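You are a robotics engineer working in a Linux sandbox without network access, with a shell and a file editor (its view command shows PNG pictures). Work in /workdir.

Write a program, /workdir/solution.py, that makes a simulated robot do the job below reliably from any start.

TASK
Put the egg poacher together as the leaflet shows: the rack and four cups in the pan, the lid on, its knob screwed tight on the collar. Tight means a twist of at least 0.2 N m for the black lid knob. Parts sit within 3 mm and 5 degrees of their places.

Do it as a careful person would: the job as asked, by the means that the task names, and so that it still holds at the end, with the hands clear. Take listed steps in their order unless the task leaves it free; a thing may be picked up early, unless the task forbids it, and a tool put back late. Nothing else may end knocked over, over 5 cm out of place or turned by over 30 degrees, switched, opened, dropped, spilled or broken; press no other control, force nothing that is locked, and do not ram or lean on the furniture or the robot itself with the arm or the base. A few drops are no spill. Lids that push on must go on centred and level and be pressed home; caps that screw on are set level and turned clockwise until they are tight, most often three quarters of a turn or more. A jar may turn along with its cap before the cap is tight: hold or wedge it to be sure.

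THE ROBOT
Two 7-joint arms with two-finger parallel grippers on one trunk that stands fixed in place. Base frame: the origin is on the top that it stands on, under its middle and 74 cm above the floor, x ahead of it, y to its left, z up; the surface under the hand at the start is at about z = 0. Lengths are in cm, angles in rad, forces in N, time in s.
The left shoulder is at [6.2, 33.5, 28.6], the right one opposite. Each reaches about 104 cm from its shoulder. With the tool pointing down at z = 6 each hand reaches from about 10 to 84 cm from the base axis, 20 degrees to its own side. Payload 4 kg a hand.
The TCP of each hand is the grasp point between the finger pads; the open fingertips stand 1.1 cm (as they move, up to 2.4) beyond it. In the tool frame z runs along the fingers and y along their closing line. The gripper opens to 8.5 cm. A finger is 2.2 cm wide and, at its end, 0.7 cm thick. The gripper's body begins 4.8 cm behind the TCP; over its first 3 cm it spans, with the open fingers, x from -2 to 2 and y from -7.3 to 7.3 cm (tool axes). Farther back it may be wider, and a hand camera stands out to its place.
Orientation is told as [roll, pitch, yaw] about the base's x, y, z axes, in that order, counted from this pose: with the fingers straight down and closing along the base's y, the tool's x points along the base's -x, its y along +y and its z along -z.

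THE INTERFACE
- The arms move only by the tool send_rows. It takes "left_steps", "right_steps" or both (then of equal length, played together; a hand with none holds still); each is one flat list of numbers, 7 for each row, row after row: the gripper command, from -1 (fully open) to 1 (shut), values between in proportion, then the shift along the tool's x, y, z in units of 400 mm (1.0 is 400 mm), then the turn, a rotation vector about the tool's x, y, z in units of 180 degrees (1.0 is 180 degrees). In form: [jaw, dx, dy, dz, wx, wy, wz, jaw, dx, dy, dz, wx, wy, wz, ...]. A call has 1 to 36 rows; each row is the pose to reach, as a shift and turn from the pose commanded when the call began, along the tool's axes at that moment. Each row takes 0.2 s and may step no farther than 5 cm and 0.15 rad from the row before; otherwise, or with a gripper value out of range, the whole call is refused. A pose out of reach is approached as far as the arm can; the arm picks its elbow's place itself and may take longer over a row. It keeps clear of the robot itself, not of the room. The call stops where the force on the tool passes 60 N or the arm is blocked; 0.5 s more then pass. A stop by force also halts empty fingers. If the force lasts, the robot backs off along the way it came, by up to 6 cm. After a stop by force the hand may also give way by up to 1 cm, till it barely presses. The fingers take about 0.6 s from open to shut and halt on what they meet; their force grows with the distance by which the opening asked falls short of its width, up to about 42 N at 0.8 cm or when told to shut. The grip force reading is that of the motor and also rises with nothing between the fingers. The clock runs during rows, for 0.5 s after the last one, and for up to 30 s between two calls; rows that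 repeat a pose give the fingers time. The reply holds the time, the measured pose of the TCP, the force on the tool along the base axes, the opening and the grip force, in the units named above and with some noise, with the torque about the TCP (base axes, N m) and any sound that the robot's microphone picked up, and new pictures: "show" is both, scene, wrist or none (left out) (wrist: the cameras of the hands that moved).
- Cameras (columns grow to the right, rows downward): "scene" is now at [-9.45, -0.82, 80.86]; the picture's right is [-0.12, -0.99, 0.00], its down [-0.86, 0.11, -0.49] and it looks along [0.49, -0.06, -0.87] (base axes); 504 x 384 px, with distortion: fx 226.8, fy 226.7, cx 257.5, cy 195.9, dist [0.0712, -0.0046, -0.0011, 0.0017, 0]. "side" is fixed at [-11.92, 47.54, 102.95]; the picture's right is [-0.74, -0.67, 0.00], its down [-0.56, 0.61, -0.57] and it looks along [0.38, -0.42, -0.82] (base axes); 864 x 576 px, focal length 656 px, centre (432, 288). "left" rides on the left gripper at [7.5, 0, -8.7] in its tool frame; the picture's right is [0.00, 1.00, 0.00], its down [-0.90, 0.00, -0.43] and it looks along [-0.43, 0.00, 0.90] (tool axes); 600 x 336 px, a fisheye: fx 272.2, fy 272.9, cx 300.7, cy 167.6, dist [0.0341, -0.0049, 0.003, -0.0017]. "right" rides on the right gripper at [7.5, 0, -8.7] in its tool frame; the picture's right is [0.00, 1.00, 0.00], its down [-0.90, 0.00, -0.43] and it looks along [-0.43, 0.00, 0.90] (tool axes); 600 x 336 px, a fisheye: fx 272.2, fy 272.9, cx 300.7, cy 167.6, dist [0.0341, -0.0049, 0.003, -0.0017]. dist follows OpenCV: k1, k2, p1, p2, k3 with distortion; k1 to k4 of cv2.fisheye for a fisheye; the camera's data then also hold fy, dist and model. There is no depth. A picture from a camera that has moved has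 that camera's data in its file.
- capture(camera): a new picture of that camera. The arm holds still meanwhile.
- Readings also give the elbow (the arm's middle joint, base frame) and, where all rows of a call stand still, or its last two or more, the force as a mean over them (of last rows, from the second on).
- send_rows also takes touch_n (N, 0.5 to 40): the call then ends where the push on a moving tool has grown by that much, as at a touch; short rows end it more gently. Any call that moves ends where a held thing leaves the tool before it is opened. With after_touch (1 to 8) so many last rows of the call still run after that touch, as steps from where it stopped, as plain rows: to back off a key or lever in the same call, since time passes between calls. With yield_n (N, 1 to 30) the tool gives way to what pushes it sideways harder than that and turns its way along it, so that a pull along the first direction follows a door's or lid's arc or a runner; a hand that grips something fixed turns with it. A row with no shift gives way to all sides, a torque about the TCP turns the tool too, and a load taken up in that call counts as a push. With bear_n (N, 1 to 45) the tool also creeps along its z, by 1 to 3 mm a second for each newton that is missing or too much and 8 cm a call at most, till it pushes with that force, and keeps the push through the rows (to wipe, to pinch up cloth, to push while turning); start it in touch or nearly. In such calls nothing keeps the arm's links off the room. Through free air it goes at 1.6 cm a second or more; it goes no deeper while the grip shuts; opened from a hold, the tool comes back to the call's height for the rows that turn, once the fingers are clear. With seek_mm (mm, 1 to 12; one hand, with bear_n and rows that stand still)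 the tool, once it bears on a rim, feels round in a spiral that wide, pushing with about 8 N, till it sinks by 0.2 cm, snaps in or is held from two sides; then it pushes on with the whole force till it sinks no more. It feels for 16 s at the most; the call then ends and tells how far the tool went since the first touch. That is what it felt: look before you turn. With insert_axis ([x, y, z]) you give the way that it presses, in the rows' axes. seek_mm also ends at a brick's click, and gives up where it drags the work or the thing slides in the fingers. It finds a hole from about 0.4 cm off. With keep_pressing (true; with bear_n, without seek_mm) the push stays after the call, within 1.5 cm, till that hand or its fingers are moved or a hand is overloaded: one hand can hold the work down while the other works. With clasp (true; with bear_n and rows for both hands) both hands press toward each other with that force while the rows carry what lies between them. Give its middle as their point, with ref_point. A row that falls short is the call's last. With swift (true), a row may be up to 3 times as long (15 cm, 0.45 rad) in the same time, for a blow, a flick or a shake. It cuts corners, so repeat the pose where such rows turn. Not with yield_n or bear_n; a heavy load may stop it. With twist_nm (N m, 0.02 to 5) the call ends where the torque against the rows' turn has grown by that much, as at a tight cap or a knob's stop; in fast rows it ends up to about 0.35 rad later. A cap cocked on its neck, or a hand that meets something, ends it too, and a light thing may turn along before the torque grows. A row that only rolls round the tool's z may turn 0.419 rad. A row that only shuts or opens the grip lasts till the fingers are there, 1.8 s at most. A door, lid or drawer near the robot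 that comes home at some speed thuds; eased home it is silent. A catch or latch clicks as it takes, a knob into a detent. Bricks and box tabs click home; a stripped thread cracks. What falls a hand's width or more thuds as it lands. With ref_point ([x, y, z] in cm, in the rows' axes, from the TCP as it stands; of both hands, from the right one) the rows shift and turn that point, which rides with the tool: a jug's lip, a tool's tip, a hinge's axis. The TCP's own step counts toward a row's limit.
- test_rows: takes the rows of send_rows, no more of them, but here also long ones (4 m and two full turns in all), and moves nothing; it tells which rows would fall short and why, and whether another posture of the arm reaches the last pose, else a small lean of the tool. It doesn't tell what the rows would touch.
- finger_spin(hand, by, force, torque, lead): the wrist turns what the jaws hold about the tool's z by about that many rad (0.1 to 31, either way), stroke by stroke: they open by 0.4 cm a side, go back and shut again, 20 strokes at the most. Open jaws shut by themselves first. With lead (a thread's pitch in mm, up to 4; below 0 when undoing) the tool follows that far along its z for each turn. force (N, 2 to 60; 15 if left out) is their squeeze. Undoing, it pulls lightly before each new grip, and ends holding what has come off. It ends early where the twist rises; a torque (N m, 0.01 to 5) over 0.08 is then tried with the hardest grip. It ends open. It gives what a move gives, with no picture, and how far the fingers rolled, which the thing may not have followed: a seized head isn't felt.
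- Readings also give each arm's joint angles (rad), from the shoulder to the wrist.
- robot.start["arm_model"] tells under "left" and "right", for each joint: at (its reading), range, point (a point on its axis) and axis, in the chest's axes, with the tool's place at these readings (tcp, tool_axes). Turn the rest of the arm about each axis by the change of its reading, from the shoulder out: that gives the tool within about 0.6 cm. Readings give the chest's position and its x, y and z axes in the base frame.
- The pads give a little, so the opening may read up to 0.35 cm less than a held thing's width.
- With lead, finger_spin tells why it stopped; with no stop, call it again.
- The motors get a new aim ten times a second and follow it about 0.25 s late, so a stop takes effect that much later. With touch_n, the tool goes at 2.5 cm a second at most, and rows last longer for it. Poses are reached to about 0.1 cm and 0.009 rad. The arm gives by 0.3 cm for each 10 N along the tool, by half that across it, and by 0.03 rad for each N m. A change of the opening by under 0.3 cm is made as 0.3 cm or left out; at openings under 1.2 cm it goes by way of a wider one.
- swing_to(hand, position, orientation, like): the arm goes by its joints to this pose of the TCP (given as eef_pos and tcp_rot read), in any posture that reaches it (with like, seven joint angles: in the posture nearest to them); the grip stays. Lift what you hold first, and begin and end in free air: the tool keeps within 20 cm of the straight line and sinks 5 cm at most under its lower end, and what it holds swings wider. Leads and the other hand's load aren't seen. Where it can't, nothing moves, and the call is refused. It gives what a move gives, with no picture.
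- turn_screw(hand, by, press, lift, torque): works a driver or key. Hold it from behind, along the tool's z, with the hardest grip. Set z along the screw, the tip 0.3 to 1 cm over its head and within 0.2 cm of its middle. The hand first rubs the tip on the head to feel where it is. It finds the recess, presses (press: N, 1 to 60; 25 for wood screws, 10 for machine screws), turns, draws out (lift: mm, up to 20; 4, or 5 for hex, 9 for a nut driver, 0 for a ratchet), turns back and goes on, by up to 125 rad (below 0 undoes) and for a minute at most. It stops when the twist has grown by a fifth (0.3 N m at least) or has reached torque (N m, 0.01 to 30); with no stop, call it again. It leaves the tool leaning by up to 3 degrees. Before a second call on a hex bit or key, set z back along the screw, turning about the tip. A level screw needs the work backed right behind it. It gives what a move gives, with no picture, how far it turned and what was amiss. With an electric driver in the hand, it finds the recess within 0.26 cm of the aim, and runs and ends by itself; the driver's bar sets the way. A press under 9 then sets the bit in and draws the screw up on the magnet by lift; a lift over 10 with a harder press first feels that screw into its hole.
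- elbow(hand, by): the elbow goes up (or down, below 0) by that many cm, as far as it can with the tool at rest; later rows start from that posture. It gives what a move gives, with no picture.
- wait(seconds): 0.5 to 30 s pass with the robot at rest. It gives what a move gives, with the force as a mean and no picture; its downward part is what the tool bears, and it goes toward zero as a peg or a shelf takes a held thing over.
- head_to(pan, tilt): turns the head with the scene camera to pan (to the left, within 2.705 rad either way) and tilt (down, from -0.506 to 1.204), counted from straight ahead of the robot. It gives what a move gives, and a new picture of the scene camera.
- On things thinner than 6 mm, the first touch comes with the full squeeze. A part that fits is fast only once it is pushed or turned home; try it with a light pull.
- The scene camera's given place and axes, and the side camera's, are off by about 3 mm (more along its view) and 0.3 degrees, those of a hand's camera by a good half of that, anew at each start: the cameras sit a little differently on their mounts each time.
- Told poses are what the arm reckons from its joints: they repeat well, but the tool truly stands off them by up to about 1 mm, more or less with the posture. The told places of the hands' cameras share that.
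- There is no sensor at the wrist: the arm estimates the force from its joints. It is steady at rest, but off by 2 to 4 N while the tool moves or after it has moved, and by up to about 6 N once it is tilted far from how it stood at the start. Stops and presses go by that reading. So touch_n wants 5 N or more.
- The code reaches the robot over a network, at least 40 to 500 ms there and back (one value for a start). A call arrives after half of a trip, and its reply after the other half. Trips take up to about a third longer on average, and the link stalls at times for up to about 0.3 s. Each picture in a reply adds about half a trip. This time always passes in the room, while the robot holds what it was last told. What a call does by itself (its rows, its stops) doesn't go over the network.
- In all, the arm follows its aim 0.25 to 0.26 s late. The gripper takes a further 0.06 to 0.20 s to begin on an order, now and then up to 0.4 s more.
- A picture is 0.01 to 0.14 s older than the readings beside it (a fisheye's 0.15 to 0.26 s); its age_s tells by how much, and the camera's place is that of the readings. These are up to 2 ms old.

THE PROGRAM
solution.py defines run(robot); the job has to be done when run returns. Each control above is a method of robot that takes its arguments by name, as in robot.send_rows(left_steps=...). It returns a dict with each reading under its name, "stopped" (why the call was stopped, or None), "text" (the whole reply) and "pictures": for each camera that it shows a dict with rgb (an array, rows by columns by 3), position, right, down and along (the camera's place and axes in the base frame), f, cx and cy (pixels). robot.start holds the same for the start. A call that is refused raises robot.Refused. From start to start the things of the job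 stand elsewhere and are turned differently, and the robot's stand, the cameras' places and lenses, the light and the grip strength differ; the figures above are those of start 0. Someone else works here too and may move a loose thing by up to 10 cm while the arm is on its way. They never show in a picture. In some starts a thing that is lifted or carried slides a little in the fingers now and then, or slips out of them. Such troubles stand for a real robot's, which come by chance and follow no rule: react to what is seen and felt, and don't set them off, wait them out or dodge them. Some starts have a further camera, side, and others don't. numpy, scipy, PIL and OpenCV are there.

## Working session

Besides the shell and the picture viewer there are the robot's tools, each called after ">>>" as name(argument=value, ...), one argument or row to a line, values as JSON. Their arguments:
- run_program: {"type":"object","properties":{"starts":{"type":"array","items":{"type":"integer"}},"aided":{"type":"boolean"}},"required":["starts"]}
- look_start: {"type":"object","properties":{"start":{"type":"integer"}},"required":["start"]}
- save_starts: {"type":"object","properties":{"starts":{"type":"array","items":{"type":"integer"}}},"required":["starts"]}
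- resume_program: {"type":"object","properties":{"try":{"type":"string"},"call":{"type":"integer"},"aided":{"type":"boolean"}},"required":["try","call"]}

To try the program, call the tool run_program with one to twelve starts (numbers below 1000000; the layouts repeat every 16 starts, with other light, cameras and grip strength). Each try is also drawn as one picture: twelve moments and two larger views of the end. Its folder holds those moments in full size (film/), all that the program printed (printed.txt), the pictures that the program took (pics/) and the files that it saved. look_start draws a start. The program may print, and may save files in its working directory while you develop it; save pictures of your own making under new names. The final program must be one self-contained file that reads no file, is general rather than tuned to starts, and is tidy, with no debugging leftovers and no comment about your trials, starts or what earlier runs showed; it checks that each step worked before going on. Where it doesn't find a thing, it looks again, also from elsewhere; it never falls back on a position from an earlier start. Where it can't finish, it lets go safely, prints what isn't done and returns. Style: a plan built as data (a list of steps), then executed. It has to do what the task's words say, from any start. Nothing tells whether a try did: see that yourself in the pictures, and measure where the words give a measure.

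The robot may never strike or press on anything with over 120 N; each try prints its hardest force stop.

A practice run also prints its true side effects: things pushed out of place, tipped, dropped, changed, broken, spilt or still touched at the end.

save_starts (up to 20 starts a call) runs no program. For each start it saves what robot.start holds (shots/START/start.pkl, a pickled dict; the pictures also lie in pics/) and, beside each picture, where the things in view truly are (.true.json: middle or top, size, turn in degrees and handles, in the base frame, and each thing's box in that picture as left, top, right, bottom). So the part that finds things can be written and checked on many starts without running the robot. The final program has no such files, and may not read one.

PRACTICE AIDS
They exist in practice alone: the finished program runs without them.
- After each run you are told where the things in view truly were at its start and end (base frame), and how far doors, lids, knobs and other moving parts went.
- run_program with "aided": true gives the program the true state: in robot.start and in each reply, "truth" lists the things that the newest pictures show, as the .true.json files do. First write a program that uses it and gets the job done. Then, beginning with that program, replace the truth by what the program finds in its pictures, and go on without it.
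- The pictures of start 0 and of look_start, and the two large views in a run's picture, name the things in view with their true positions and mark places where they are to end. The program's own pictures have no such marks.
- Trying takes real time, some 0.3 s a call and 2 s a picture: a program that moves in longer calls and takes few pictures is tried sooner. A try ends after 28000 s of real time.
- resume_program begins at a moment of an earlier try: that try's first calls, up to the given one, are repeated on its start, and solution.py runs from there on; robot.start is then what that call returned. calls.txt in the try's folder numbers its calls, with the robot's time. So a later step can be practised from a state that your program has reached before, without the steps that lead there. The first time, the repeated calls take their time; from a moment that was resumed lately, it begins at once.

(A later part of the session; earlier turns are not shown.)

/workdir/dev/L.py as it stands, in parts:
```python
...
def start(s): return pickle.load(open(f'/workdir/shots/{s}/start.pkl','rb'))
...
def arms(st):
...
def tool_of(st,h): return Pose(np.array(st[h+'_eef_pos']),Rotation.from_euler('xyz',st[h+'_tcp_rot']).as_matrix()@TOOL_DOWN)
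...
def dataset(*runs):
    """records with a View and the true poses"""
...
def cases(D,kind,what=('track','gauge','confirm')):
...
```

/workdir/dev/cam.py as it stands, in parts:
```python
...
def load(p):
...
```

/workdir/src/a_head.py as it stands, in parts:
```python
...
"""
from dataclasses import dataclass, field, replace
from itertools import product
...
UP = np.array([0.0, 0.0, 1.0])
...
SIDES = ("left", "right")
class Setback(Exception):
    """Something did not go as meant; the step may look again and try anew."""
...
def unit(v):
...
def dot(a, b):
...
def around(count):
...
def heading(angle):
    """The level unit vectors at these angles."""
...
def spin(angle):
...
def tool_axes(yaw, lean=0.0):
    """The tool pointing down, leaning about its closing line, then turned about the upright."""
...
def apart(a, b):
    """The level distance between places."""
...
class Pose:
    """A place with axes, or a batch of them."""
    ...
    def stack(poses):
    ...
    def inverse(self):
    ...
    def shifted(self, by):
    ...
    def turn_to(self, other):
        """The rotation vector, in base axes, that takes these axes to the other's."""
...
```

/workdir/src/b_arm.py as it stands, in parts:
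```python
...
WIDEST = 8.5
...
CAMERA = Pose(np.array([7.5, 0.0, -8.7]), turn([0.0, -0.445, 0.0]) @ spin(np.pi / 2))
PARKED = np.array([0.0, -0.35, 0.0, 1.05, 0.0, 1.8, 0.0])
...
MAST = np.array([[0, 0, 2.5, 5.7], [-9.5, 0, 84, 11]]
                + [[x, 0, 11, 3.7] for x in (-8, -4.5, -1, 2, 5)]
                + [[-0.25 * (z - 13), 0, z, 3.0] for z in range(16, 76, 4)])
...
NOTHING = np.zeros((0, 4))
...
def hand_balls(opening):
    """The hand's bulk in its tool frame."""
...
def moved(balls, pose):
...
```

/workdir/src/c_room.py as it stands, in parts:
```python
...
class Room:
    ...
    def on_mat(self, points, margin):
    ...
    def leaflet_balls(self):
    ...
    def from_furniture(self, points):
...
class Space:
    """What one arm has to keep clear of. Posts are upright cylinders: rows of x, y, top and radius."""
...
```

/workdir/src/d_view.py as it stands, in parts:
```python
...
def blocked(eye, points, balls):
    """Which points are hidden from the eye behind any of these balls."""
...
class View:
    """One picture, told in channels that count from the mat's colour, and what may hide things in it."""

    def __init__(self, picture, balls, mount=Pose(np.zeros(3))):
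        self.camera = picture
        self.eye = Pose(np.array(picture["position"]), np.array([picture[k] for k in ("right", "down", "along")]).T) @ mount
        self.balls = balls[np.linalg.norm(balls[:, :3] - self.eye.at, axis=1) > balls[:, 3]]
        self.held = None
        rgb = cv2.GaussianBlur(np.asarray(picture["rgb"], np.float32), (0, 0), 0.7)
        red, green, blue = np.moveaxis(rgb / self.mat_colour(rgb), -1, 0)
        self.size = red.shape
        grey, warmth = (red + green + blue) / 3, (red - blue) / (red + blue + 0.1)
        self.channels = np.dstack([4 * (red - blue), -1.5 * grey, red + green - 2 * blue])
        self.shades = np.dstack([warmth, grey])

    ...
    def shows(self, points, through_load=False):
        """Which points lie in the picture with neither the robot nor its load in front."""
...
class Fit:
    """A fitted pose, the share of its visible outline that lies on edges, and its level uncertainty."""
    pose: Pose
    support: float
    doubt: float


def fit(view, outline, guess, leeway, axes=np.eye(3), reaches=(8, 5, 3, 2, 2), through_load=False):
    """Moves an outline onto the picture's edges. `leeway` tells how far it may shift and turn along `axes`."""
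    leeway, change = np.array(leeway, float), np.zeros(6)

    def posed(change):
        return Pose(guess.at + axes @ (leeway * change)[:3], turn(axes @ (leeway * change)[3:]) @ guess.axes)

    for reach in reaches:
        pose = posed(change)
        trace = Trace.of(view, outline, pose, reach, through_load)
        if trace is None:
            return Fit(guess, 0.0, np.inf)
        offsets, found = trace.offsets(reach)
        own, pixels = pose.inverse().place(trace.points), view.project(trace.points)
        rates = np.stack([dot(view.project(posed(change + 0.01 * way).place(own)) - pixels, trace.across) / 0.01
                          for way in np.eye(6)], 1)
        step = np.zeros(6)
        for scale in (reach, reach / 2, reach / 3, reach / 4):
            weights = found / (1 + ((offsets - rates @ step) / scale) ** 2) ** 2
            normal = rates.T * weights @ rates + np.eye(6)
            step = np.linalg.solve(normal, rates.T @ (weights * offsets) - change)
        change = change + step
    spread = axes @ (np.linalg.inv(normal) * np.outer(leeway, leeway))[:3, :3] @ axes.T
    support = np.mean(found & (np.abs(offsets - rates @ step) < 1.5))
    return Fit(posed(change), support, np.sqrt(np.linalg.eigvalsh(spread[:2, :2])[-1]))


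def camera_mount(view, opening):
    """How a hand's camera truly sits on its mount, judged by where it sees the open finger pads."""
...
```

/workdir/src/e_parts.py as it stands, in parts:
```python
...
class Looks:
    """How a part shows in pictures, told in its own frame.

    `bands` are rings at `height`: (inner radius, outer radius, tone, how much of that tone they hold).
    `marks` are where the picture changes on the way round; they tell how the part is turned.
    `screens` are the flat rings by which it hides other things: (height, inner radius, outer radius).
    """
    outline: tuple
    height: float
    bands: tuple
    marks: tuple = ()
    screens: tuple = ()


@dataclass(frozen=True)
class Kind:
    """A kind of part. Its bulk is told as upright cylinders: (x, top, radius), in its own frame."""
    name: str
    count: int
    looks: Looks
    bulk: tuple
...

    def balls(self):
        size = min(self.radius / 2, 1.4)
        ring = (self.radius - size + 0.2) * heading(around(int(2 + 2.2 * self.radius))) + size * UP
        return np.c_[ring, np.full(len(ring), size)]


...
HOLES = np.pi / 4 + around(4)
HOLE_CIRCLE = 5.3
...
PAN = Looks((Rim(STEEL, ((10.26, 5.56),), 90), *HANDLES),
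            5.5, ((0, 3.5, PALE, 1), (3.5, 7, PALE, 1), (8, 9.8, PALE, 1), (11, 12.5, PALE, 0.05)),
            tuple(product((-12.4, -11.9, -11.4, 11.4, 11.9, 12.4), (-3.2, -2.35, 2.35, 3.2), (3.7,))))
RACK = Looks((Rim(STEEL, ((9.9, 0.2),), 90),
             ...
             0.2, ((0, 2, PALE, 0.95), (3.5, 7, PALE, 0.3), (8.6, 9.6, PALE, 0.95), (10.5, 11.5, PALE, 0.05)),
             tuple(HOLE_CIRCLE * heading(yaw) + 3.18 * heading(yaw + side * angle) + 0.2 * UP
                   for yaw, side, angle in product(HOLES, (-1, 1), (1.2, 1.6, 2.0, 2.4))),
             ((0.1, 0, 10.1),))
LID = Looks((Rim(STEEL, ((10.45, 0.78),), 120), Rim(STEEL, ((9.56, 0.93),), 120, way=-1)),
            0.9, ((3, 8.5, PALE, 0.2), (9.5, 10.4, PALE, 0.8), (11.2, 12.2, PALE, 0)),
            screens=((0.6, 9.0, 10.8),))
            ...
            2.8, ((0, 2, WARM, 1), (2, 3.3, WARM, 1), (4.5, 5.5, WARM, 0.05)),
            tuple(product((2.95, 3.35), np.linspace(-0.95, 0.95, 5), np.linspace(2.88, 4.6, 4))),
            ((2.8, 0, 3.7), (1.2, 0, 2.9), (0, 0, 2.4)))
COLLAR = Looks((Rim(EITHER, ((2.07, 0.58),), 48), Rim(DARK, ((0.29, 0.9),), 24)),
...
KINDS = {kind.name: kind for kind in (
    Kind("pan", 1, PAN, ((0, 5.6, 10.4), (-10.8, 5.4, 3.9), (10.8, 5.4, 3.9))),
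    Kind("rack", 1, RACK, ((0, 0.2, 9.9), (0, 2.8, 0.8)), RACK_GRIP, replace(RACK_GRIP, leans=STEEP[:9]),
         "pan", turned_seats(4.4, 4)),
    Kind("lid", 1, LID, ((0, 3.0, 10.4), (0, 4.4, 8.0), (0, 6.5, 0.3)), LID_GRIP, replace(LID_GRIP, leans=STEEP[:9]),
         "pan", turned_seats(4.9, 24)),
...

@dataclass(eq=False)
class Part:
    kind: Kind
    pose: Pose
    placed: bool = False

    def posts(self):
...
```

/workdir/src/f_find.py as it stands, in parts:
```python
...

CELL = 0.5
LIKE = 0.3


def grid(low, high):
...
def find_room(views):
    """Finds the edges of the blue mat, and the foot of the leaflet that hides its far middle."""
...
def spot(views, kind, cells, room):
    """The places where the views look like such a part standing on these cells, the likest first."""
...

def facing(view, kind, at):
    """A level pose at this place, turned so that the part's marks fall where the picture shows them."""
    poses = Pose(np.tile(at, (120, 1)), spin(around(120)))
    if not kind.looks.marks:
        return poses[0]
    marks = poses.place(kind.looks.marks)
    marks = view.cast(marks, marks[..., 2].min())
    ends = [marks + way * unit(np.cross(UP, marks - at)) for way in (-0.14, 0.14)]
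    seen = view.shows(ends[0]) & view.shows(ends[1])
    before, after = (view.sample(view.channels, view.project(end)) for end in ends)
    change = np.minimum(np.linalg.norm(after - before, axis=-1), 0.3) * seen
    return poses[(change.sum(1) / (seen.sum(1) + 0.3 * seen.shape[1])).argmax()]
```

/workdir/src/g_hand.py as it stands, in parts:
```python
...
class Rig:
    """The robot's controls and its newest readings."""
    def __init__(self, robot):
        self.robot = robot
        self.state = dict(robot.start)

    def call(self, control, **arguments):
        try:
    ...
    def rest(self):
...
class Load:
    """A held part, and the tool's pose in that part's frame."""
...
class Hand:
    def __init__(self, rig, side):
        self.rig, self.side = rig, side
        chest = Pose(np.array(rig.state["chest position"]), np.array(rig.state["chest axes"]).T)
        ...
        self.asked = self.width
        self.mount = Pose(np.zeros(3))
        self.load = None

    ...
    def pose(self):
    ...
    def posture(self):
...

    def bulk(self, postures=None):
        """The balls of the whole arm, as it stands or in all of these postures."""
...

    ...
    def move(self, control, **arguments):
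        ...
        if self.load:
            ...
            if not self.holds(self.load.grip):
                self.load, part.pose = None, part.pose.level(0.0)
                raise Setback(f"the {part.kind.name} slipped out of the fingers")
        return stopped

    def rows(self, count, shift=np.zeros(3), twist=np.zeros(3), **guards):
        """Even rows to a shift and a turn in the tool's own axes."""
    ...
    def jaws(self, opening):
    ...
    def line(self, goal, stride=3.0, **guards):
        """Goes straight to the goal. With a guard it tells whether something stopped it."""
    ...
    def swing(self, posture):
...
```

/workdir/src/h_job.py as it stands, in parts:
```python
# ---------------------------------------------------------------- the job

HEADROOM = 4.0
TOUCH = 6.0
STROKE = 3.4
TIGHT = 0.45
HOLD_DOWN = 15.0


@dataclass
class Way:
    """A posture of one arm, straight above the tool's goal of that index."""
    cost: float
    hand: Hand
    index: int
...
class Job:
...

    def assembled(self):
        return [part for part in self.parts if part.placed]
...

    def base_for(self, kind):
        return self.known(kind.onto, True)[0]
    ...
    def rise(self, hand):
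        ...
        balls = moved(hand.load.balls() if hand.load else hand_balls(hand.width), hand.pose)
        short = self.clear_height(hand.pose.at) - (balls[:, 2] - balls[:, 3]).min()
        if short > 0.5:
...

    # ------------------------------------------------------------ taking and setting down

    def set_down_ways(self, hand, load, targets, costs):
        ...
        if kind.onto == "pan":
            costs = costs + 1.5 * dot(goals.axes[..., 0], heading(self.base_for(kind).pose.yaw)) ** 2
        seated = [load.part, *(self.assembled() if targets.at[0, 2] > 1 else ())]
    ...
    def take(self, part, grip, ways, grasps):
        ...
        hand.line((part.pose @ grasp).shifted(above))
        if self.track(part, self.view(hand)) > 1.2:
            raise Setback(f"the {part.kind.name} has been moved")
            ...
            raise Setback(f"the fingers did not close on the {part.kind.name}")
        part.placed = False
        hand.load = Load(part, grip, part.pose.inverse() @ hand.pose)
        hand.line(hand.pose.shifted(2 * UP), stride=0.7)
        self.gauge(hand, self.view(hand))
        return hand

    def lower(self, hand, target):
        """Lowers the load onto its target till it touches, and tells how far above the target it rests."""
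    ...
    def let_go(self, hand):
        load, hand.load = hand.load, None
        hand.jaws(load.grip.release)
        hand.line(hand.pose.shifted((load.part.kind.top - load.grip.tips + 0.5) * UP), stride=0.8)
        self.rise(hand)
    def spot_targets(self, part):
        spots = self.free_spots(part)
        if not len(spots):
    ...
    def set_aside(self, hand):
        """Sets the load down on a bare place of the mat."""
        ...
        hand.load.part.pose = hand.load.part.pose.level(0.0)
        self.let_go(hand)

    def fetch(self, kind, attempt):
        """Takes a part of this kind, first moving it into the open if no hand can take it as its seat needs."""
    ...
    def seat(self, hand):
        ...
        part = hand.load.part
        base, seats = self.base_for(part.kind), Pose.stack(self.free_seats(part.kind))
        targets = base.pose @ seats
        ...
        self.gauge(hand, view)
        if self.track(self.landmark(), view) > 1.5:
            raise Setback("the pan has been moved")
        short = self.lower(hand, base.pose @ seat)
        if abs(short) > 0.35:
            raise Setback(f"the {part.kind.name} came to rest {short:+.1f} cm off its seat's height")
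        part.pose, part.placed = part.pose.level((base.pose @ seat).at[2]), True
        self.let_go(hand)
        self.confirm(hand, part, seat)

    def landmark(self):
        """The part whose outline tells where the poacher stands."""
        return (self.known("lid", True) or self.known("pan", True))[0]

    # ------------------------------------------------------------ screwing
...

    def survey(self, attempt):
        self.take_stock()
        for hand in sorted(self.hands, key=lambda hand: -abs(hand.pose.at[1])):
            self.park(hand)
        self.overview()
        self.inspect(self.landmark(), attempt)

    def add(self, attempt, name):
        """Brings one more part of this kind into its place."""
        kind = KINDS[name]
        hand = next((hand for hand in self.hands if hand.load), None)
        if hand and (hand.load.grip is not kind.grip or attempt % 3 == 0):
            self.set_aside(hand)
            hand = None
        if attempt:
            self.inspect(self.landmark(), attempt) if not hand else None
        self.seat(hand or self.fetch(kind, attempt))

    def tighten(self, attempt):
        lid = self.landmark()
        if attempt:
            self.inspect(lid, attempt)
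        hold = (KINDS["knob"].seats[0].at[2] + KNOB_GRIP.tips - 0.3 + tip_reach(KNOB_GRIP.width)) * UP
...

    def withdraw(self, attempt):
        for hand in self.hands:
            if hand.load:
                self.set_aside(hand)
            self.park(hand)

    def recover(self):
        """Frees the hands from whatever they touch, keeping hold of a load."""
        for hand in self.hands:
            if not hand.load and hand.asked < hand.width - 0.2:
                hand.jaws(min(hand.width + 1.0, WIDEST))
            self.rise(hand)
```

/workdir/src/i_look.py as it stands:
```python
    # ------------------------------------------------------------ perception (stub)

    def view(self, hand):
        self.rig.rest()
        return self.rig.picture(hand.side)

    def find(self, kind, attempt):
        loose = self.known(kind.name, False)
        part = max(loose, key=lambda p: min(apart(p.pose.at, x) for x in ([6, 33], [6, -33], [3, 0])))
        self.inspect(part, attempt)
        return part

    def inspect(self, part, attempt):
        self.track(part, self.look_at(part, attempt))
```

```bash
cd /workdir/dev && cat > t19.py <<'E'
from L import *
D=dataset('011_start0','011_start6')
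for kind in ('rack','cup','lid','collar','knob'):
    for r,w,p in cases(D,kind,('gauge','confirm')):
        v=r['view']; tool=tool_of(r['state'],r['cam']); o=KINDS[kind].looks.outline; out=[]
        g=v.held.pose if w=='gauge' else p
        for lee in ([.3,.1,0,0,0,.03*(kind=='rack')],[.3,.1,.2,.03,.08,.03*(kind=='rack')]):
            f=fit(v,o,g,lee,tool.axes,(14,8,4,2,2),through_load=w=='gauge')
            e=tool.axes.T@(f.pose.at-p.at); t=np.degrees(tool.axes.T@p.turn_to(f.pose)); out.append(f"{e} {t.round(1)} s{f.support:.2f}")
        print(kind,r['run'][-1],r['n'],w[:4],' | '.join(out))
for r,w,p in cases(D,'lid',('track',)):
    if p.at[2]>4:
        t=[t for k,t in r['true'] if k=='pan'][0]; g=Pose(np.array([*t['centre'][:2],0]),spin(np.radians(t['yaw'])))
        f=fit(r['view'],PAN.outline,g,[.3,.3,0,0,0,.03]); l=fit(r['view'],LID.outline,p,[.3,.3,0,0,0,0]); print('pan under lid',((l.pose.at-f.pose.at)-(p.at-g.at))[:2],round(f.support,2),end=';')
E
python3 t19.py
```

```text
rack 0 26 gaug [ 0.05 -0.02  0.07] [-0.   0.  -0.1] s0.97 | [ 0.04 -0.03 -0.02] [-0.1 -0.1 -0.1] s0.97
rack 0 32 gaug [-0.02 -0.   -0.09] [ 0.   0.3 -0. ] s0.90 | [-0.01 -0.01 -0.1 ] [-0.1  0.2 -0.1] s0.90
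rack 0 40 conf [-0.03 -0.12 -0.  ] [ 0.  0. -0.] s0.96 | [-0.04 -0.1  -0.01] [ 0.3  0.2 -0.1] s0.94
rack 6 39 gaug [-0.   -0.16 -0.01] [0.1 0.  0.2] s0.97 | [-0.01 -0.17  0.05] [ 0.1 -0.3  0.3] s0.97
rack 6 45 gaug [-0.13 -0.09  0.01] [0.1 0.  0.1] s0.90 | [-0.13 -0.08  0.05] [ 0.3 -0.4  0.1] s0.91
rack 6 53 conf [-0.13 -0.09  0.  ] [-0.   0.   0.2] s0.90 | [-0.1  -0.09  0.09] [ 0.3 -0.6  0.3] s0.91
cup 0 54 gaug [-0.05 -0.02 -0.01] [-0.   0.1 -0. ] s1.00 | [-0.06 -0.01 -0.04] [-0.4 -0.3 -0. ] s1.00
cup 0 59 gaug [-0.06  0.09 -0.03] [-0.1  0.  -0.2] s1.00 | [-0.06  0.08 -0.06] [-0.2 -0.1 -0.2] s1.00
cup 0 67 conf [-0.08  0.12 -0.  ] [0. 0. 0.] s0.96 | [-0.02  0.08 -0.07] [ 0.7  0.7 -0. ] s0.96
cup 0 81 gaug [-0.02  0.04  0.03] [ 0.1 -0.  -0.1] s0.98 | [-0.03  0.03  0.02] [ 0.7 -0.3 -0.1] s0.98
cup 0 87 gaug [ 0.02 -0.09 -0.02] [-0.   0.   0.9] s1.00 | [ 0.04 -0.07 -0.04] [-0.3  0.2  0.9] s0.98
cup 0 95 conf [-0.04 -0.07 -0.  ] [0. 0. 0.] s0.96 | [ 0.   -0.06  0.  ] [-0.1  1.   0. ] s0.95
cup 0 111 gaug [0.15 0.01 0.05] [ 0. -0.  0.] s1.00 | [0.08 0.04 0.11] [-0.1 -0.9  0. ] s1.00
cup 0 116 gaug [ 0.14 -0.01 -0.02] [ 0.2  0.2 -0.1] s0.95 | [0.15 0.   0.02] [ 0.5  0.6 -0.1] s0.93
cup 0 124 conf [ 0.12 -0.   -0.  ] [0. 0. 0.] s1.00 | [0.13 0.   0.12] [0.5 0.7 0. ] s0.98
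cup 0 138 gaug [ 0.11  0.08 -0.  ] [ 0. -0. -0.] s1.00 | [0.09 0.09 0.04] [ 0.1 -0.1 -0. ] s1.00
cup 0 143 gaug [ 0.04  0.1  -0.01] [-0.2  0.2 -0.4] s0.89 | [ 0.05  0.08 -0.03] [ 0.4  0.4 -0.4] s0.89
cup 0 151 conf [0.05 0.01 0.  ] [0. 0. 0.] s0.96 | [0.05 0.02 0.06] [0.2 0.4 0. ] s1.00
cup 6 69 gaug [-0.01  0.12 -0.05] [0. 0. 0.] s1.00 | [-0.06  0.05  0.04] [ 1.  -0.4  0. ] s1.00
cup 6 74 gaug [-0.06 -0.03  0.  ] [ 0.  -0.1  0.1] s0.98 | [-0.06 -0.04 -0.  ] [ 0.4 -0.3  0.1] s0.98
cup 6 82 conf [-0.07 -0.04  0.  ] [0. 0. 0.] s1.00 | [-0.04 -0.03  0.  ] [-0.1  0.8  0. ] s1.00
cup 6 96 gaug [-0.02  0.02  0.05] [ 0.  -0.  -0.1] s1.00 | [-0.03  0.    0.05] [ 0.4 -0.3 -0.1] s1.00
cup 6 101 gaug [ 0.16  0.2  -0.28] [-0.   0.   0.3] s0.88 | [ 0.08  0.09 -0.05] [-0.1 -0.1  0.3] s1.00
cup 6 109 conf [0.02 0.03 0.  ] [0. 0. 0.] s0.95 | [0.03 0.01 0.03] [ 0.2  0.5 -0. ] s0.95
cup 6 123 gaug [ 0.01 -0.02 -0.01] [-0.2  0.   1. ] s0.94 | [-0.13  0.02  0.11] [-0.5 -1.6  1. ] s0.96
cup 6 146 gaug [-0.05  0.04  0.01] [-0. -0.  1.] s1.00 | [-0.05  0.04 -0.02] [-0.4 -0.3  1. ] s1.00
cup 6 151 gaug [0.12 0.04 0.01] [-0.1  0.1 -0. ] s1.00 | [0.1  0.04 0.01] [-0.1 -0.3 -0. ] s1.00
cup 6 159 conf [0.06 0.03 0.  ] [0. 0. 0.] s0.98 | [ 0.07  0.02 -0.01] [0.2 0.3 0. ] s0.98
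cup 6 176 gaug [ 0.08  0.   -0.03] [ 0.1 -0.   0. ] s0.71 | [-0.1  -0.06  0.16] [-0.2 -1.1  0. ] s0.94
cup 6 199 gaug [ 0.01 -0.09 -0.01] [-0.  0.  0.] s1.00 | [-0.02 -0.12  0.01] [ 0.6 -0.4  0. ] s1.00
cup 6 204 gaug [-0.12  0.01  0.06] [-0.  -0.2  0.1] s0.90 | [-0.11  0.04  0.04] [-0.5 -0.1  0.1] s0.90
cup 6 212 conf [-0.11  0.01 -0.  ] [0. 0. 0.] s0.94 | [-0.08 -0.    0.1 ] [-0.3  0.9 -0. ] s0.95
lid 0 165 gaug [ 0.04 -0.01  0.02] [0.  0.  0.1] s0.92 | [ 0.02 -0.01 -0.04] [0.2 0.3 0.1] s0.92
lid 0 171 gaug [ 0.04  0.01 -0.07] [ 0.3  0.1 -0. ] s0.63 | [ 0.1  -0.06  0.44] [ 3.4 -0.2  0. ] s0.67
lid 0 179 conf [-0.01  0.07 -0.  ] [0. 0. 0.] s0.86 | [0.   0.07 0.07] [ 0.3 -0.3 -0. ] s0.86
lid 6 227 gaug [0.08 0.08 0.05] [ 0.1 -0.  -0. ] s0.94 | [ 0.07  0.08 -0.03] [ 0.1 -0.2 -0. ] s0.93
lid 6 248 gaug [ 0.03  0.01 -0.05] [ 0.1  0.  -0. ] s0.92 | [ 0.02 -0.01 -0.13] [-0.  -0.2 -0. ] s0.96
lid 6 253 gaug [0.07 0.06 0.12] [-0.  0. -0.] s0.63 | [ 0.09 -0.17  0.81] [-1.3  2.  -0. ] s0.67
lid 6 261 conf [0.   0.06 0.  ] [0. 0. 0.] s0.92 | [0.01 0.07 0.02] [ 0.1 -0.4 -0. ] s0.92
collar 0 196 gaug [ 0.01 -0.03  0.  ] [-0.   0.1 -0. ] s0.98 | [ 0.05 -0.04 -0.07] [ 0.4 -0.7  0. ] s1.00
collar 0 201 gaug [-0.09 -0.04  0.02] [-0.   0.1 -0. ] s0.92 | [-0.06 -0.05 -0.02] [ 0.2 -1.1 -0. ] s0.92
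collar 0 209 conf [ 0.05 -0.06  0.  ] [0. 0. 0.] s0.92 | [ 0.08 -0.08 -0.17] [ 0.1 -0.4  0. ] s0.93
collar 6 278 gaug [-0.04  0.11 -0.  ] [0. 0. 0.] s0.95 | [-0.05  0.11 -0.02] [-0.1 -1.1  0. ] s0.95
collar 6 283 gaug [0.02 0.03 0.  ] [ 0.1  0.3 -0. ] s0.96 | [ 0.06  0.02 -0.08] [ 0.6 -0.   0. ] s0.95
collar 6 291 conf [-0.04  0.03 -0.  ] [0. 0. 0.] s0.94 | [-0.01  0.03 -0.07] [-0.  -0.5  0. ] s0.96
knob 0 224 gaug [-0.09 -0.08 -0.03] [ 0.1 -0.   0. ] s0.84 | [-0.01 -0.08 -0.15] [ 0.3 -0.4  0. ] s0.94
knob 0 229 gaug [-0.05 -0.   -0.01] [-0.3  0.2 -0. ] s0.90 | [ 0.01  0.02 -0.13] [-0.8 -0.5 -0. ] s0.97
knob 0 237 conf [-0.03 -0.09  0.  ] [0. 0. 0.] s1.00 | [ 0.03 -0.06 -0.1 ] [-0.8  0.2  0. ] s1.00
knob 6 305 gaug [ 0.   -0.14  0.05] [0.  0.1 0. ] s0.75 | [ 0.09 -0.12 -0.1 ] [-0.  1. -0.] s0.73
knob 6 328 gaug [ 0.1  -0.12  0.01] [-0.  0. -0.] s0.88 | [ 0.1  -0.12  0.05] [ 0.3  1.9 -0. ] s0.90
knob 6 333 gaug [ 0.26 -0.03 -0.02] [0.1 0.1 0. ] s0.85 | [ 0.28 -0.03  0.  ] [-0.4  2.3 -0. ] s0.91
knob 6 341 conf [ 0.16 -0.08 -0.  ] [0. 0. 0.] s0.98 | [ 0.11 -0.06  0.08] [-0.5 -0.4  0. ] s0.94
pan under lid [-0.07 -0.11] 0.59;pan under lid [-0.02 -0.09] 0.62;pan under lid [-0.04 -0.08] 0.58;pan under lid [-0.04 -0.05] 0.6;pan under lid [-0.01  0.03] 0.62;pan under lid [ 0.04 -0.08] 0.59;pan under lid [-0.02 -0.03] 0.85;pan under lid [-0.3  -0.03] 0.6;pan under lid [-0.14 -0.  ] 0.83;pan under lid [-0.03 -0.08] 0.56;pan under lid [-0.04 -0.  ] 0.64;pan under lid [-0.31 -0.02] 0.58;pan under lid [-0.28 -0.02] 0.73;pan under lid [-0.07 -0.35] 0.66;pan under lid [-0.03 -0.31] 0.53;pan under lid [-0.02 -0.31] 0.49;pan under lid [ 0.02 -0.09] 0.95;pan under lid [-0.3  -0.03] 0.71;pan under lid [ 0.01 -0.02] 0.89;pan under lid [-0.23 -0.11] 0.64;
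```

```bash
cd /workdir && python3 - <<'E'
s=open('src/e_parts.py').read()
s=s.replace('''    `marks` are where the picture changes on the way round; they tell how the part is turned.
''','''    `marks` are where the picture changes on the way round; they tell its yaw, which repeats every `period`.
''')
s=s.replace('''    marks: tuple = ()
    screens: tuple = ()
''','''    screens: tuple = ()
    marks: tuple = ()
    period: float = 0.0

    @property
    def turns(self):
        """Whether the outline itself shows the yaw."""
        return 0 < self.period < 2 * np.pi
''')
s=s.replace('''            tuple(product((-12.4, -11.9, -11.4, 11.4, 11.9, 12.4), (-3.2, -2.35, 2.35, 3.2), (3.7,))))''',
'''            marks=tuple(product((-12.4, -11.9, -11.4, 11.4, 11.9, 12.4), (-3.2, -2.35, 2.35, 3.2), (3.7,))), period=np.pi)''')
s=s.replace('''             tuple(HOLE_CIRCLE * heading(yaw) + 3.18 * heading(yaw + side * angle) + 0.2 * UP
                   for yaw, side, angle in product(HOLES, (-1, 1), (1.2, 1.6, 2.0, 2.4))),
             ((0.1, 0, 10.1),))''','''             screens=((0.1, 0, 10.1),),
             marks=tuple(HOLE_CIRCLE * heading(yaw) + 3.18 * heading(yaw + side * angle) + 0.2 * UP
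                         for yaw, side, angle in product(HOLES, (-1, 1), (1.2, 1.6, 2.0, 2.4))), period=np.pi / 2)''')
s=s.replace('''            tuple(product((2.95, 3.35), np.linspace(-0.95, 0.95, 5), np.linspace(2.88, 4.6, 4))),
            ((2.8, 0, 3.7), (1.2, 0, 2.9), (0, 0, 2.4)))''','''            screens=((2.8, 0, 3.7), (1.2, 0, 2.9), (0, 0, 2.4)),
            marks=tuple(product((2.95, 3.35), np.linspace(-0.95, 0.95, 5), np.linspace(2.88, 4.6, 4))), period=2 * np.pi)''')
s=s.replace('''@dataclass(eq=False)
class Part:
    kind: Kind
    pose: Pose
    placed: bool = False
''','''LOOSE, HELD, PLACED = "loose", "held", "placed"


@dataclass(eq=False)
class Part:
    kind: Kind
    pose: Pose
    state: str = LOOSE
''')
open('src/e_parts.py','w').write(s)

s=open('src/d_view.py').read()
s=s.replace('''    """A fitted pose, the share of its visible outline that lies on edges, and its level uncertainty."""
    pose: Pose
    support: float
    doubt: float
''','''    """A fitted pose, the share of its outline in sight, the share of that on edges, and its level uncertainty."""
    pose: Pose
    shown: float = 0.0
    support: float = 0.0
    doubt: float = np.inf
''')
s=s.replace("return Fit(guess, 0.0, np.inf)","return Fit(guess)").replace("return Fit(posed(change), support,","return Fit(posed(change), trace.share, support,")
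open('src/d_view.py','w').write(s)

s=open('src/f_find.py').read()
s=s.replace('''def facing(view, kind, at):
    """A level pose at this place, turned so that the part's marks fall where the picture shows them."""
    poses = Pose(np.tile(at, (120, 1)), spin(around(120)))
    if not kind.looks.marks:
        return poses[0]
    marks = poses.place(kind.looks.marks)
''','''def facing(view, looks, at, yaw=0.0):
    """A level pose at this place, turned from `yaw` so that the part's marks fall where the picture shows them."""
    if not looks.marks:
        return Pose(at, spin(yaw))
    yaws = yaw + np.arange(-looks.period / 2, looks.period / 2, 0.04)
    poses = Pose(np.tile(at, (len(yaws), 1)), spin(yaws))
    marks = poses.place(looks.marks)
''')
s+='''

def fit_standing(view, looks, guess):
    """Fits a part that can only have slid and turned on what it stands on."""
    reach = np.clip(0.6 * view.camera["f"] / np.linalg.norm(guess.at - view.eye.at), 4, 10)
    return fit(view, looks.outline, guess, [0.4, 0.4, 0, 0, 0, 0.04 * looks.turns], reaches=(round(reach), 4, 3, 2, 2))


def fit_free(view, looks, guess, axes=np.eye(3), through_load=False):
    """Fits a part that may also have sunk or tilted, and believes that only where the picture clearly shows it."""
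    yaw = 0.04 * looks.turns
    level, free = (fit(view, looks.outline, guess, leeway, axes, (14, 8, 4, 2, 2), through_load)
                   for leeway in ([0.3, 0.3, 0, 0, 0, yaw], [0.3, 0.3, 0.25, 0.05, 0.1, yaw]))
    return free if free.support > max(level.support + 0.1, 0.75) else level


class Layout:
    """What is known of the room and of the parts in it."""

    def __init__(self, room):
        self.room = room
        self.parts = []

    def known(self, kind, *states):
        return [part for part in self.parts if part.kind is kind and (part.state in states or not states)]

    def lacking(self):
        return [kind for kind in KINDS.values() if len(self.known(kind)) < kind.count]

    def assembled(self):
        return [part for part in self.parts if part.state == PLACED]

    def base_for(self, kind):
        return self.known(KINDS[kind.onto], PLACED)[0]

    def landmark(self):
        """The part whose outline tells where the poacher stands."""
        return (self.known(KINDS["lid"], PLACED) or self.known(KINDS["pan"]))[0]

    def free_seats(self, kind):
        base, taken = self.base_for(kind), self.known(kind, PLACED)
        return Pose.stack([seat for seat in kind.seats
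                           if all(apart((base.pose @ seat).at, part.pose.at) > 2 for part in taken)])

    def posts(self, without=()):
        return np.array([post for part in self.parts if part.state != HELD and part not in without
                         for post in part.posts()]).reshape(-1, 4)

    def gap(self, places, without=()):
        """How far these places are from the nearest part."""
        posts = self.posts(without)
        return (apart(places[..., None, :], posts) - posts[:, 3]).min(-1, initial=np.inf)

    def clear_height(self, at):
        """The height at which a hand and its load may pass over this place."""
        posts = self.posts()
        return max([KINDS["lid"].top, *posts[apart(posts, at) < 20, 2]]) + HEADROOM

    def free_spots(self, part, shoulders):
        """Bare places on the mat where a part can be set down, those handy for both arms first."""
        spots = np.array([[x, y, 0.0] for x in range(18, 52, 3) for y in range(-60, 61, 3)])
        gap = np.minimum(self.gap(spots, [part]), self.room.from_furniture(spots) - 6)
        reach = np.array([apart(spots, shoulder) for shoulder in shoulders])
        cost = 0.1 * np.maximum(reach.max(0) - 58, 0) + 0.4 * np.maximum(33 - reach.min(0), 0)
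        cost += 0.5 * np.maximum(part.kind.radius + 8 - gap, 0) + 0.3 * np.maximum(24 - apart(spots, [0, 0]), 0)
        good = (gap > part.kind.radius + 3) & self.room.on_mat(spots, part.kind.radius + 4)
        return spots[good][np.argsort(cost[good])]

    def cells(self):
        return grid((self.room.near, self.room.right), (self.room.far, self.room.left))

    def discover(self, views):
        """Adds the parts that are lacking, as far as the views show them on the mat."""
        for kind in self.lacking():
            for at, misfit in zip(*spot(views, kind, self.cells(), self.room)):
                if kind in self.lacking() and self.gap(at) > kind.radius - 2:
                    best = max((fit_standing(view, kind.looks, facing(view, kind.looks, at)) for view in views),
                               key=lambda found: found.shown * found.support)
                    if best.shown * best.support > 0.25 + 2 * misfit:
                        self.parts.append(Part(kind, best.pose, LOOSE if kind.onto else PLACED))

    def discover_on_top(self, kind, view):
        """Adds a lacking part that lies about one of its seats; it still has to be seated properly."""
        for seat in (self.base_for(kind).pose @ self.free_seats(kind))[:kind.count]:
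            found = fit_free(view, kind.looks, facing(view, kind.looks, seat.at, seat.yaw))
            if kind in self.lacking() and found.support > 0.7 and all(
                    apart(part.pose.at, seat.at) > 2 for part in self.known(kind)):
                self.parts.append(Part(kind, found.pose))

    def blind_spot(self, views, robot, tried):
        """The middle of the largest patch of the mat that none of the views shows well, or None."""
        cells = self.cells()
        seen = np.any([ndimage.minimum_filter(view.shows(cells + UP), 13) for view in views], axis=0)
        taken = np.vstack([robot[robot[:, 2] < 3], *([*at, 5.0] for at in tried)])
        hidden = ~seen & (self.gap(cells) > 2) & (apart(cells[..., None, :], taken) > taken[:, 3] + 1.5).all(-1)
        hidden &= (self.room.from_furniture(cells) > 4) & (cells[..., 0] > 0)
        area = ndimage.gaussian_filter(1.0 * hidden, 8) * hidden
        return cells.reshape(-1, 3)[area.argmax()] if hidden.any() else None

    def guesses(self, part, view, afresh):
        if not afresh:
            yield part.pose
        root = self.assembled()[0] if part.state == PLACED else part
        places = spot([view], root.kind, grid(root.pose.at - 26, root.pose.at + 26) + root.pose.at[2] * UP, self.room)[0]
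        places = places[(apart(places, root.pose.at) < 14) & (self.gap(places, self.moving_with(part)) > 0)]
        for at in sorted(places[:4], key=lambda at: apart(at, root.pose.at)):
            yield facing(view, root.kind.looks, at, root.pose.yaw) @ root.pose.inverse() @ part.pose
        if afresh:
            yield facing(view, root.kind.looks, root.pose.at, root.pose.yaw) @ root.pose.inverse() @ part.pose

    def moving_with(self, part):
        return self.assembled() if part.state == PLACED else [part]

    def track(self, part, view, afresh=False):
        """Finds a part again in a close view and tells how far it lay from where it was thought to be."""
        for guess in self.guesses(part, view, afresh):
            found = fit_standing(view, part.kind.looks, guess)
            if found.support > 0.55 and found.doubt < 0.1:
                shift, change = apart(found.pose.at, part.pose.at), found.pose @ part.pose.inverse()
                for member in self.moving_with(part):
                    member.pose = change @ member.pose
                return shift
        if part.state == LOOSE:
            self.parts.remove(part)
        raise Setback(f"the {part.kind.name} is not where it was")

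    def confirm(self, part, target, view):
        """Counts a part that has been let go as placed, if the picture shows it on its seat."""
        found = fit_free(view, part.kind.looks, target)
        if found.support < 0.5:
            self.parts.remove(part)
            raise Setback(f"the {part.kind.name} is not to be seen on its seat")
        part.pose = found.pose
        if np.linalg.norm(part.pose.at - target.at) > 0.45 or np.linalg.norm(target.turn_to(part.pose)) > 0.07:
            raise Setback(f"the {part.kind.name} sits askew")
        part.pose, part.state = target, PLACED
'''
s=s.replace("CELL = 0.5\n","CELL = 0.5\nHEADROOM = 4.0\n")
open('src/f_find.py','w').write(s)

s=open('src/g_hand.py').read()
s=s.replace('''        self.state = dict(robot.start)
''','''        self.state = dict(robot.start)
        self.cameras = list(robot.start["pictures"])
''')
s=s.replace("        self.mount = Pose(np.zeros(3))\n","        self.mount = None\n")
s=s.replace('''                self.load, part.pose = None, part.pose.level(0.0)
                raise''','''                self.load, part.pose, part.state = None, part.pose.level(0.0), LOOSE
                raise''')
open('src/g_hand.py','w').write(s)
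E
rm src/i_look.py; cat > src/h_crew.py <<'E'


# ---------------------------------------------------------------- getting about and looking

@dataclass
class Way:
    """A posture of one arm, straight above the tool's goal of that index."""
    cost: float
    hand: Hand
    index: int
    posture: np.ndarray


class Crew:
    """The two arms and their cameras."""

    def __init__(self, robot):
        self.rig = Rig(robot)
        self.hands = [Hand(self.rig, side) for side in SIDES]
        self.layout = None

    def other(self, hand):
        return self.hands[hand is self.hands[0]]

    def space(self, hand, carried, without=(), partner=None):
        """The room for one arm, with the other arm in the postures given, else parked."""
        robot = self.other(hand).bulk(PARKED[None] if partner is None else partner)
        return Space(hand.arm, carried, self.layout.room, np.vstack([MAST, robot]), self.layout.posts(without))

    def ways(self, hand, space, goals, rise, costs):
        index, postures, cost = space.postures(goals, rise)
        cost += costs[index] + 0.35 * np.abs(postures - hand.posture).max(1)
        return [Way(c, hand, i, q) for c, i, q in sorted(zip(cost, index, postures), key=lambda way: way[0])]

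    def switch_cost(self, hand):
        return 0.3 * np.abs(self.other(hand).posture - PARKED).max()

    def reach(self, hand, posture):
        """Swings an arm to a posture round whatever is in the way; False if no route is found."""
        space = self.space(hand, hand.balls(), partner=self.other(hand).posture[None])
        space.floor, space.posts = KINDS["lid"].top + 1.5, space.posts + [0, 0, 1.2, 0.5]
        route = space.route(hand.posture, posture, 0.3 if hand.load else np.pi)
        for stop in route or ():
            if np.abs(stop - hand.posture).max() > 0.01:
                hand.swing(stop)
        return route is not None

    def rise(self, hand):
        """Lifts a hand straight up till it and its load are above everything on the mat."""
        balls = moved(hand.balls(), hand.pose)
        short = self.layout.clear_height(hand.pose.at) - (balls[:, 2] - balls[:, 3]).min()
        if short > 0.5:
            hand.line(hand.pose.shifted(short * UP))

    def park(self, hand):
        self.rise(hand)
        if not self.reach(hand, PARKED):
            raise Setback(f"the {hand.side} arm has no way to its rest")

    def park_both(self):
        for hand in sorted(self.hands, key=lambda hand: -abs(hand.pose.at[1])):
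            self.park(hand)

    def go(self, ways, alone=True):
        """Takes the cheapest of these ways that an arm can get to."""
        for way in sorted(ways, key=lambda way: way.cost)[:8]:
            if alone:
                self.park(self.other(way.hand))
            self.rise(way.hand)
            if self.reach(way.hand, way.posture):
                return way
        raise Setback("no arm can get there")

    def robot_balls(self):
        return np.vstack([MAST, *(hand.bulk() for hand in self.hands)])

    def view(self, camera):
        """A picture taken at rest."""
        self.rig.rest()
        picture, hand = self.rig.picture(camera), dict(zip(SIDES, self.hands)).get(camera)
        if hand and not hand.mount and hand.width > WIDEST - 0.2:
            hand.mount = camera_mount(View(picture, NOTHING), hand.width)
        leaflet = self.layout.room.leaflet_balls() if self.layout else NOTHING
        view = View(picture, np.vstack([self.robot_balls(), leaflet]), hand and hand.mount)
        view.held = hand and hand.load and hand.load.part
        return view

    def look_at(self, middle, radius, attempt=0):
        """Brings a hand's camera near a place; each attempt looks from another side."""
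        distance = 19 + 1.3 * radius + 5 * (attempt % 2)
        yaw, lean = np.array(list(product(around(12), (0.0, -0.3, -0.6, 0.3)))).T
        axes = tool_axes(yaw, lean)
        eyes = middle - distance * axes @ CAMERA.axes @ unit(np.array([0.0, -0.12, 1.0]))
        goals = Pose(eyes - axes @ CAMERA.at, axes)
        costs = 1.5 * np.abs(lean) + (attempt > 0) * 1.5 * np.cos(yaw - 2.4 * attempt)
        rim, ways = middle + min(radius, 4) * heading(around(8)), []
        for hand in self.hands:
            space = self.space(hand, hand_balls(WIDEST))
            space.floor = KINDS["lid"].top + 2.5
            hidden = [blocked(eye, rim, np.vstack([space.robot, hand.arm.base])).mean() for eye in eyes]
            ways += self.ways(hand, space, goals, 0.0, costs + 8 * np.array(hidden) + self.switch_cost(hand))
        return self.view(self.go(ways).hand.side)

    def inspect(self, part, attempt):
        """Takes a close look at a part to learn just where it lies."""
        view = self.look_at(part.pose.at + part.kind.top / 2 * UP, part.kind.radius, attempt)
        self.layout.track(part, view, afresh=True)
        return view

    def search(self):
        """Looks over the whole mat for the parts that are lacking, then into the places that were hidden."""
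        self.park_both()
        views, tried = [self.view(camera) for camera in self.rig.cameras], []
        self.layout.discover(views)
        while self.layout.lacking() and len(tried) < 6:
            place = self.layout.blind_spot(views, self.robot_balls(), tried)
            if place is None:
                return
            tried.append(place)
            with suppress(Setback):
                views.append(self.look_at(place, 7.0))
                self.layout.discover(views)
E
python3 - <<'E'
s=open('/workdir/src/h_job.py').read()
i=s.index("    # ------------------------------------------------------------ taking and setting down")
s='''

# ---------------------------------------------------------------- the job

TOUCH = 6.0
STROKE = 3.4
TIGHT = 0.45
HOLD_DOWN = 15.0


class Job(Crew):
    """The handling of the parts. Its steps are survey, add, tighten and withdraw."""

'''+s[i:]
for n in('base_for','assembled','clear_height','landmark','track'): s=s.replace(f'self.{n}(',f'self.layout.{n}(')
s=s.replace("self.view(hand)","self.view(hand.side)")
s=s.replace("costs + 1.5 * dot(","costs + 5 * dot(")
s=s.replace('''        part.placed = False
        hand.load = Load(part, grip, part.pose.inverse() @ hand.pose)
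        hand.line(hand.pose.shifted(2 * UP), stride=0.7)
        self.gauge(hand, self.view(hand.side))
        return hand
''','''        hand.load, part.state = Load(part, grip, part.pose.inverse() @ hand.pose), HELD
        hand.line(hand.pose.shifted(2 * UP), stride=0.7)
        self.gauge(hand)
        return hand

    def gauge(self, hand):
        """Measures how the load sits in the fingers, and gives the view that this was read from."""
        view, part = self.view(hand.side), hand.load.part
        found = fit_free(view, part.kind.looks, part.pose, hand.pose.axes, through_load=True)
        if found.support > 0.5:
            part.pose, hand.load.grasp = found.pose, found.pose.inverse() @ hand.pose
        return view
''')
s=s.replace('''        load, hand.load = hand.load, None
''','''        load, hand.load = hand.load, None
        load.part.state = LOOSE
''')
s=s.replace("spots = self.free_spots(part)","spots = self.layout.free_spots(part, [hand.arm.shoulder for hand in self.hands])")
s=s.replace('''    def fetch(self, kind, attempt):''','''    def find(self, kind, attempt):
        """A loose part of this kind, freshly seen. Those that lie in the open come first."""
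        if kind in self.layout.lacking():
            self.search()
        feet = self.robot_balls()[self.robot_balls()[:, 2] < 3]
        loose = sorted(self.layout.known(kind, LOOSE), key=lambda part: -apart(feet, part.pose.at).min() - 50 * part.pose.at[2])
        if not loose:
            raise Setback(f"no {kind.name} is in sight")
        part = loose[attempt // 3 % len(loose)]
        self.inspect(part, attempt)
        return part

    def fetch(self, kind, attempt):''')
s=s.replace("self.layout.base_for(kind).pose @ Pose.stack(self.free_seats(kind))","self.layout.base_for(kind).pose @ self.layout.free_seats(kind)")
s=s.replace("Pose.stack(self.free_seats(part.kind))","self.layout.free_seats(part.kind)")
s=s.replace('''        view = self.view(hand.side)
        self.gauge(hand, view)
        if self.layout.track(self.layout.landmark(), view) > 1.5:''','''        if self.layout.track(self.layout.landmark(), self.gauge(hand)) > 1.5:''')
s=s.replace('''        part.pose, part.placed = part.pose.level((base.pose @ seat).at[2]), True
        self.let_go(hand)
        self.confirm(hand, part, seat)

    def landmark(self):
        """The part whose outline tells where the poacher stands."""
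        return (self.known("lid", True) or self.known("pan", True))[0]
''','''        self.let_go(hand)
        self.layout.confirm(part, base.pose @ seat, self.view(hand.side))
''')
s=s.replace('''        if abs(short) > 0.35:''','''        if short > 0.35 and part.kind.onto == "lid":
            hand.rows(2, bear_n=8, seek_mm=4, insert_axis=(hand.pose.axes.T @ -UP).tolist())
            short = self.lower(hand, part.pose.level((base.pose @ seat).at[2]))
        if abs(short) > 0.35:''')
old=s[s.index("    def survey(self, attempt):"):s.index("    def tighten(self")]
new='''    def survey(self, attempt):
        """Makes out the room, the pan and the parts."""
        if attempt:
            self.rig.call("head_to", pan=0.3 * np.sin(2.4 * attempt), tilt=1.0)
        self.layout = Layout(find_room([self.view(camera) for camera in self.rig.cameras]))
        self.search()
        if KINDS["pan"] in self.layout.lacking():
            raise Setback("the pan is not in sight")
        self.inspect(self.layout.landmark(), attempt)

    def add(self, attempt, name):
        """Brings one more part of this kind into its place."""
        kind = KINDS[name]
        hand = next((hand for hand in self.hands if hand.load), None)
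        if hand and (hand.load.grip is not kind.grip or attempt % 3 == 0):
            self.set_aside(hand)
            hand = None
        if attempt and not hand:
            self.layout.discover_on_top(kind, self.inspect(self.layout.landmark(), attempt))
        self.seat(hand or self.fetch(kind, attempt))

'''
s=s.replace(old,new)
s=s.replace('''    def withdraw(self, attempt):
        for hand in self.hands:
            if hand.load:
                self.set_aside(hand)
            self.park(hand)
''','''    def withdraw(self, attempt):
        """Sets down whatever is still held and parks the arms."""
        for hand in self.hands:
            if hand.load:
                self.set_aside(hand)
        if self.layout:
            self.park_both()
''')
s=s.replace('''            if not hand.load and hand.asked < hand.width - 0.2:
                hand.jaws(min(hand.width + 1.0, WIDEST))
            self.rise(hand)''','''            if not hand.load and hand.asked < hand.width + 0.1 < WIDEST - 1:
                hand.jaws(hand.width + 1.0)
            if self.layout:
                self.rise(hand)''')
open('/workdir/src/i_job.py','w').write(s)
import os; os.remove('/workdir/src/h_job.py')
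s=open('/workdir/src/g_hand.py').read()
s=s.replace('''    def bulk(self, postures=None):''','''    def balls(self):
        return self.load.balls() if self.load else hand_balls(self.width)

    def bulk(self, postures=None):''')
open('/workdir/src/g_hand.py','w').write(s)
s=open('/workdir/src/d_view.py').read()
s=s.replace("def __init__(self, picture, balls, mount=Pose(np.zeros(3))):","def __init__(self, picture, balls, mount=None):")
s=s.replace('''        self.eye = Pose(np.array(picture["position"]), np.array([picture[k] for k in ("right", "down", "along")]).T) @ mount
''','''        told = Pose(np.array(picture["position"]), np.array([picture[way] for way in ("right", "down", "along")]).T)
        self.eye = told @ mount if mount else told
''')
open('/workdir/src/d_view.py','w').write(s)
s=open('/workdir/src/a_head.py').read()
s=s.replace("from dataclasses","from contextlib import suppress\nfrom dataclasses")
open('/workdir/src/a_head.py','w').write(s)
E
sed -n 1,200p src/i_job.py | grep -n "recover" ; tail -12 src/i_job.py
```

```text
                self.set_aside(hand)
        if self.layout:
            self.park_both()

    def recover(self):
        """Frees the hands from whatever they touch, keeping hold of a load."""
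        for hand in self.hands:
            if not hand.load and hand.asked < hand.width + 0.1 < WIDEST - 1:
                hand.jaws(hand.width + 1.0)
            if self.layout:
                self.rise(hand)
```

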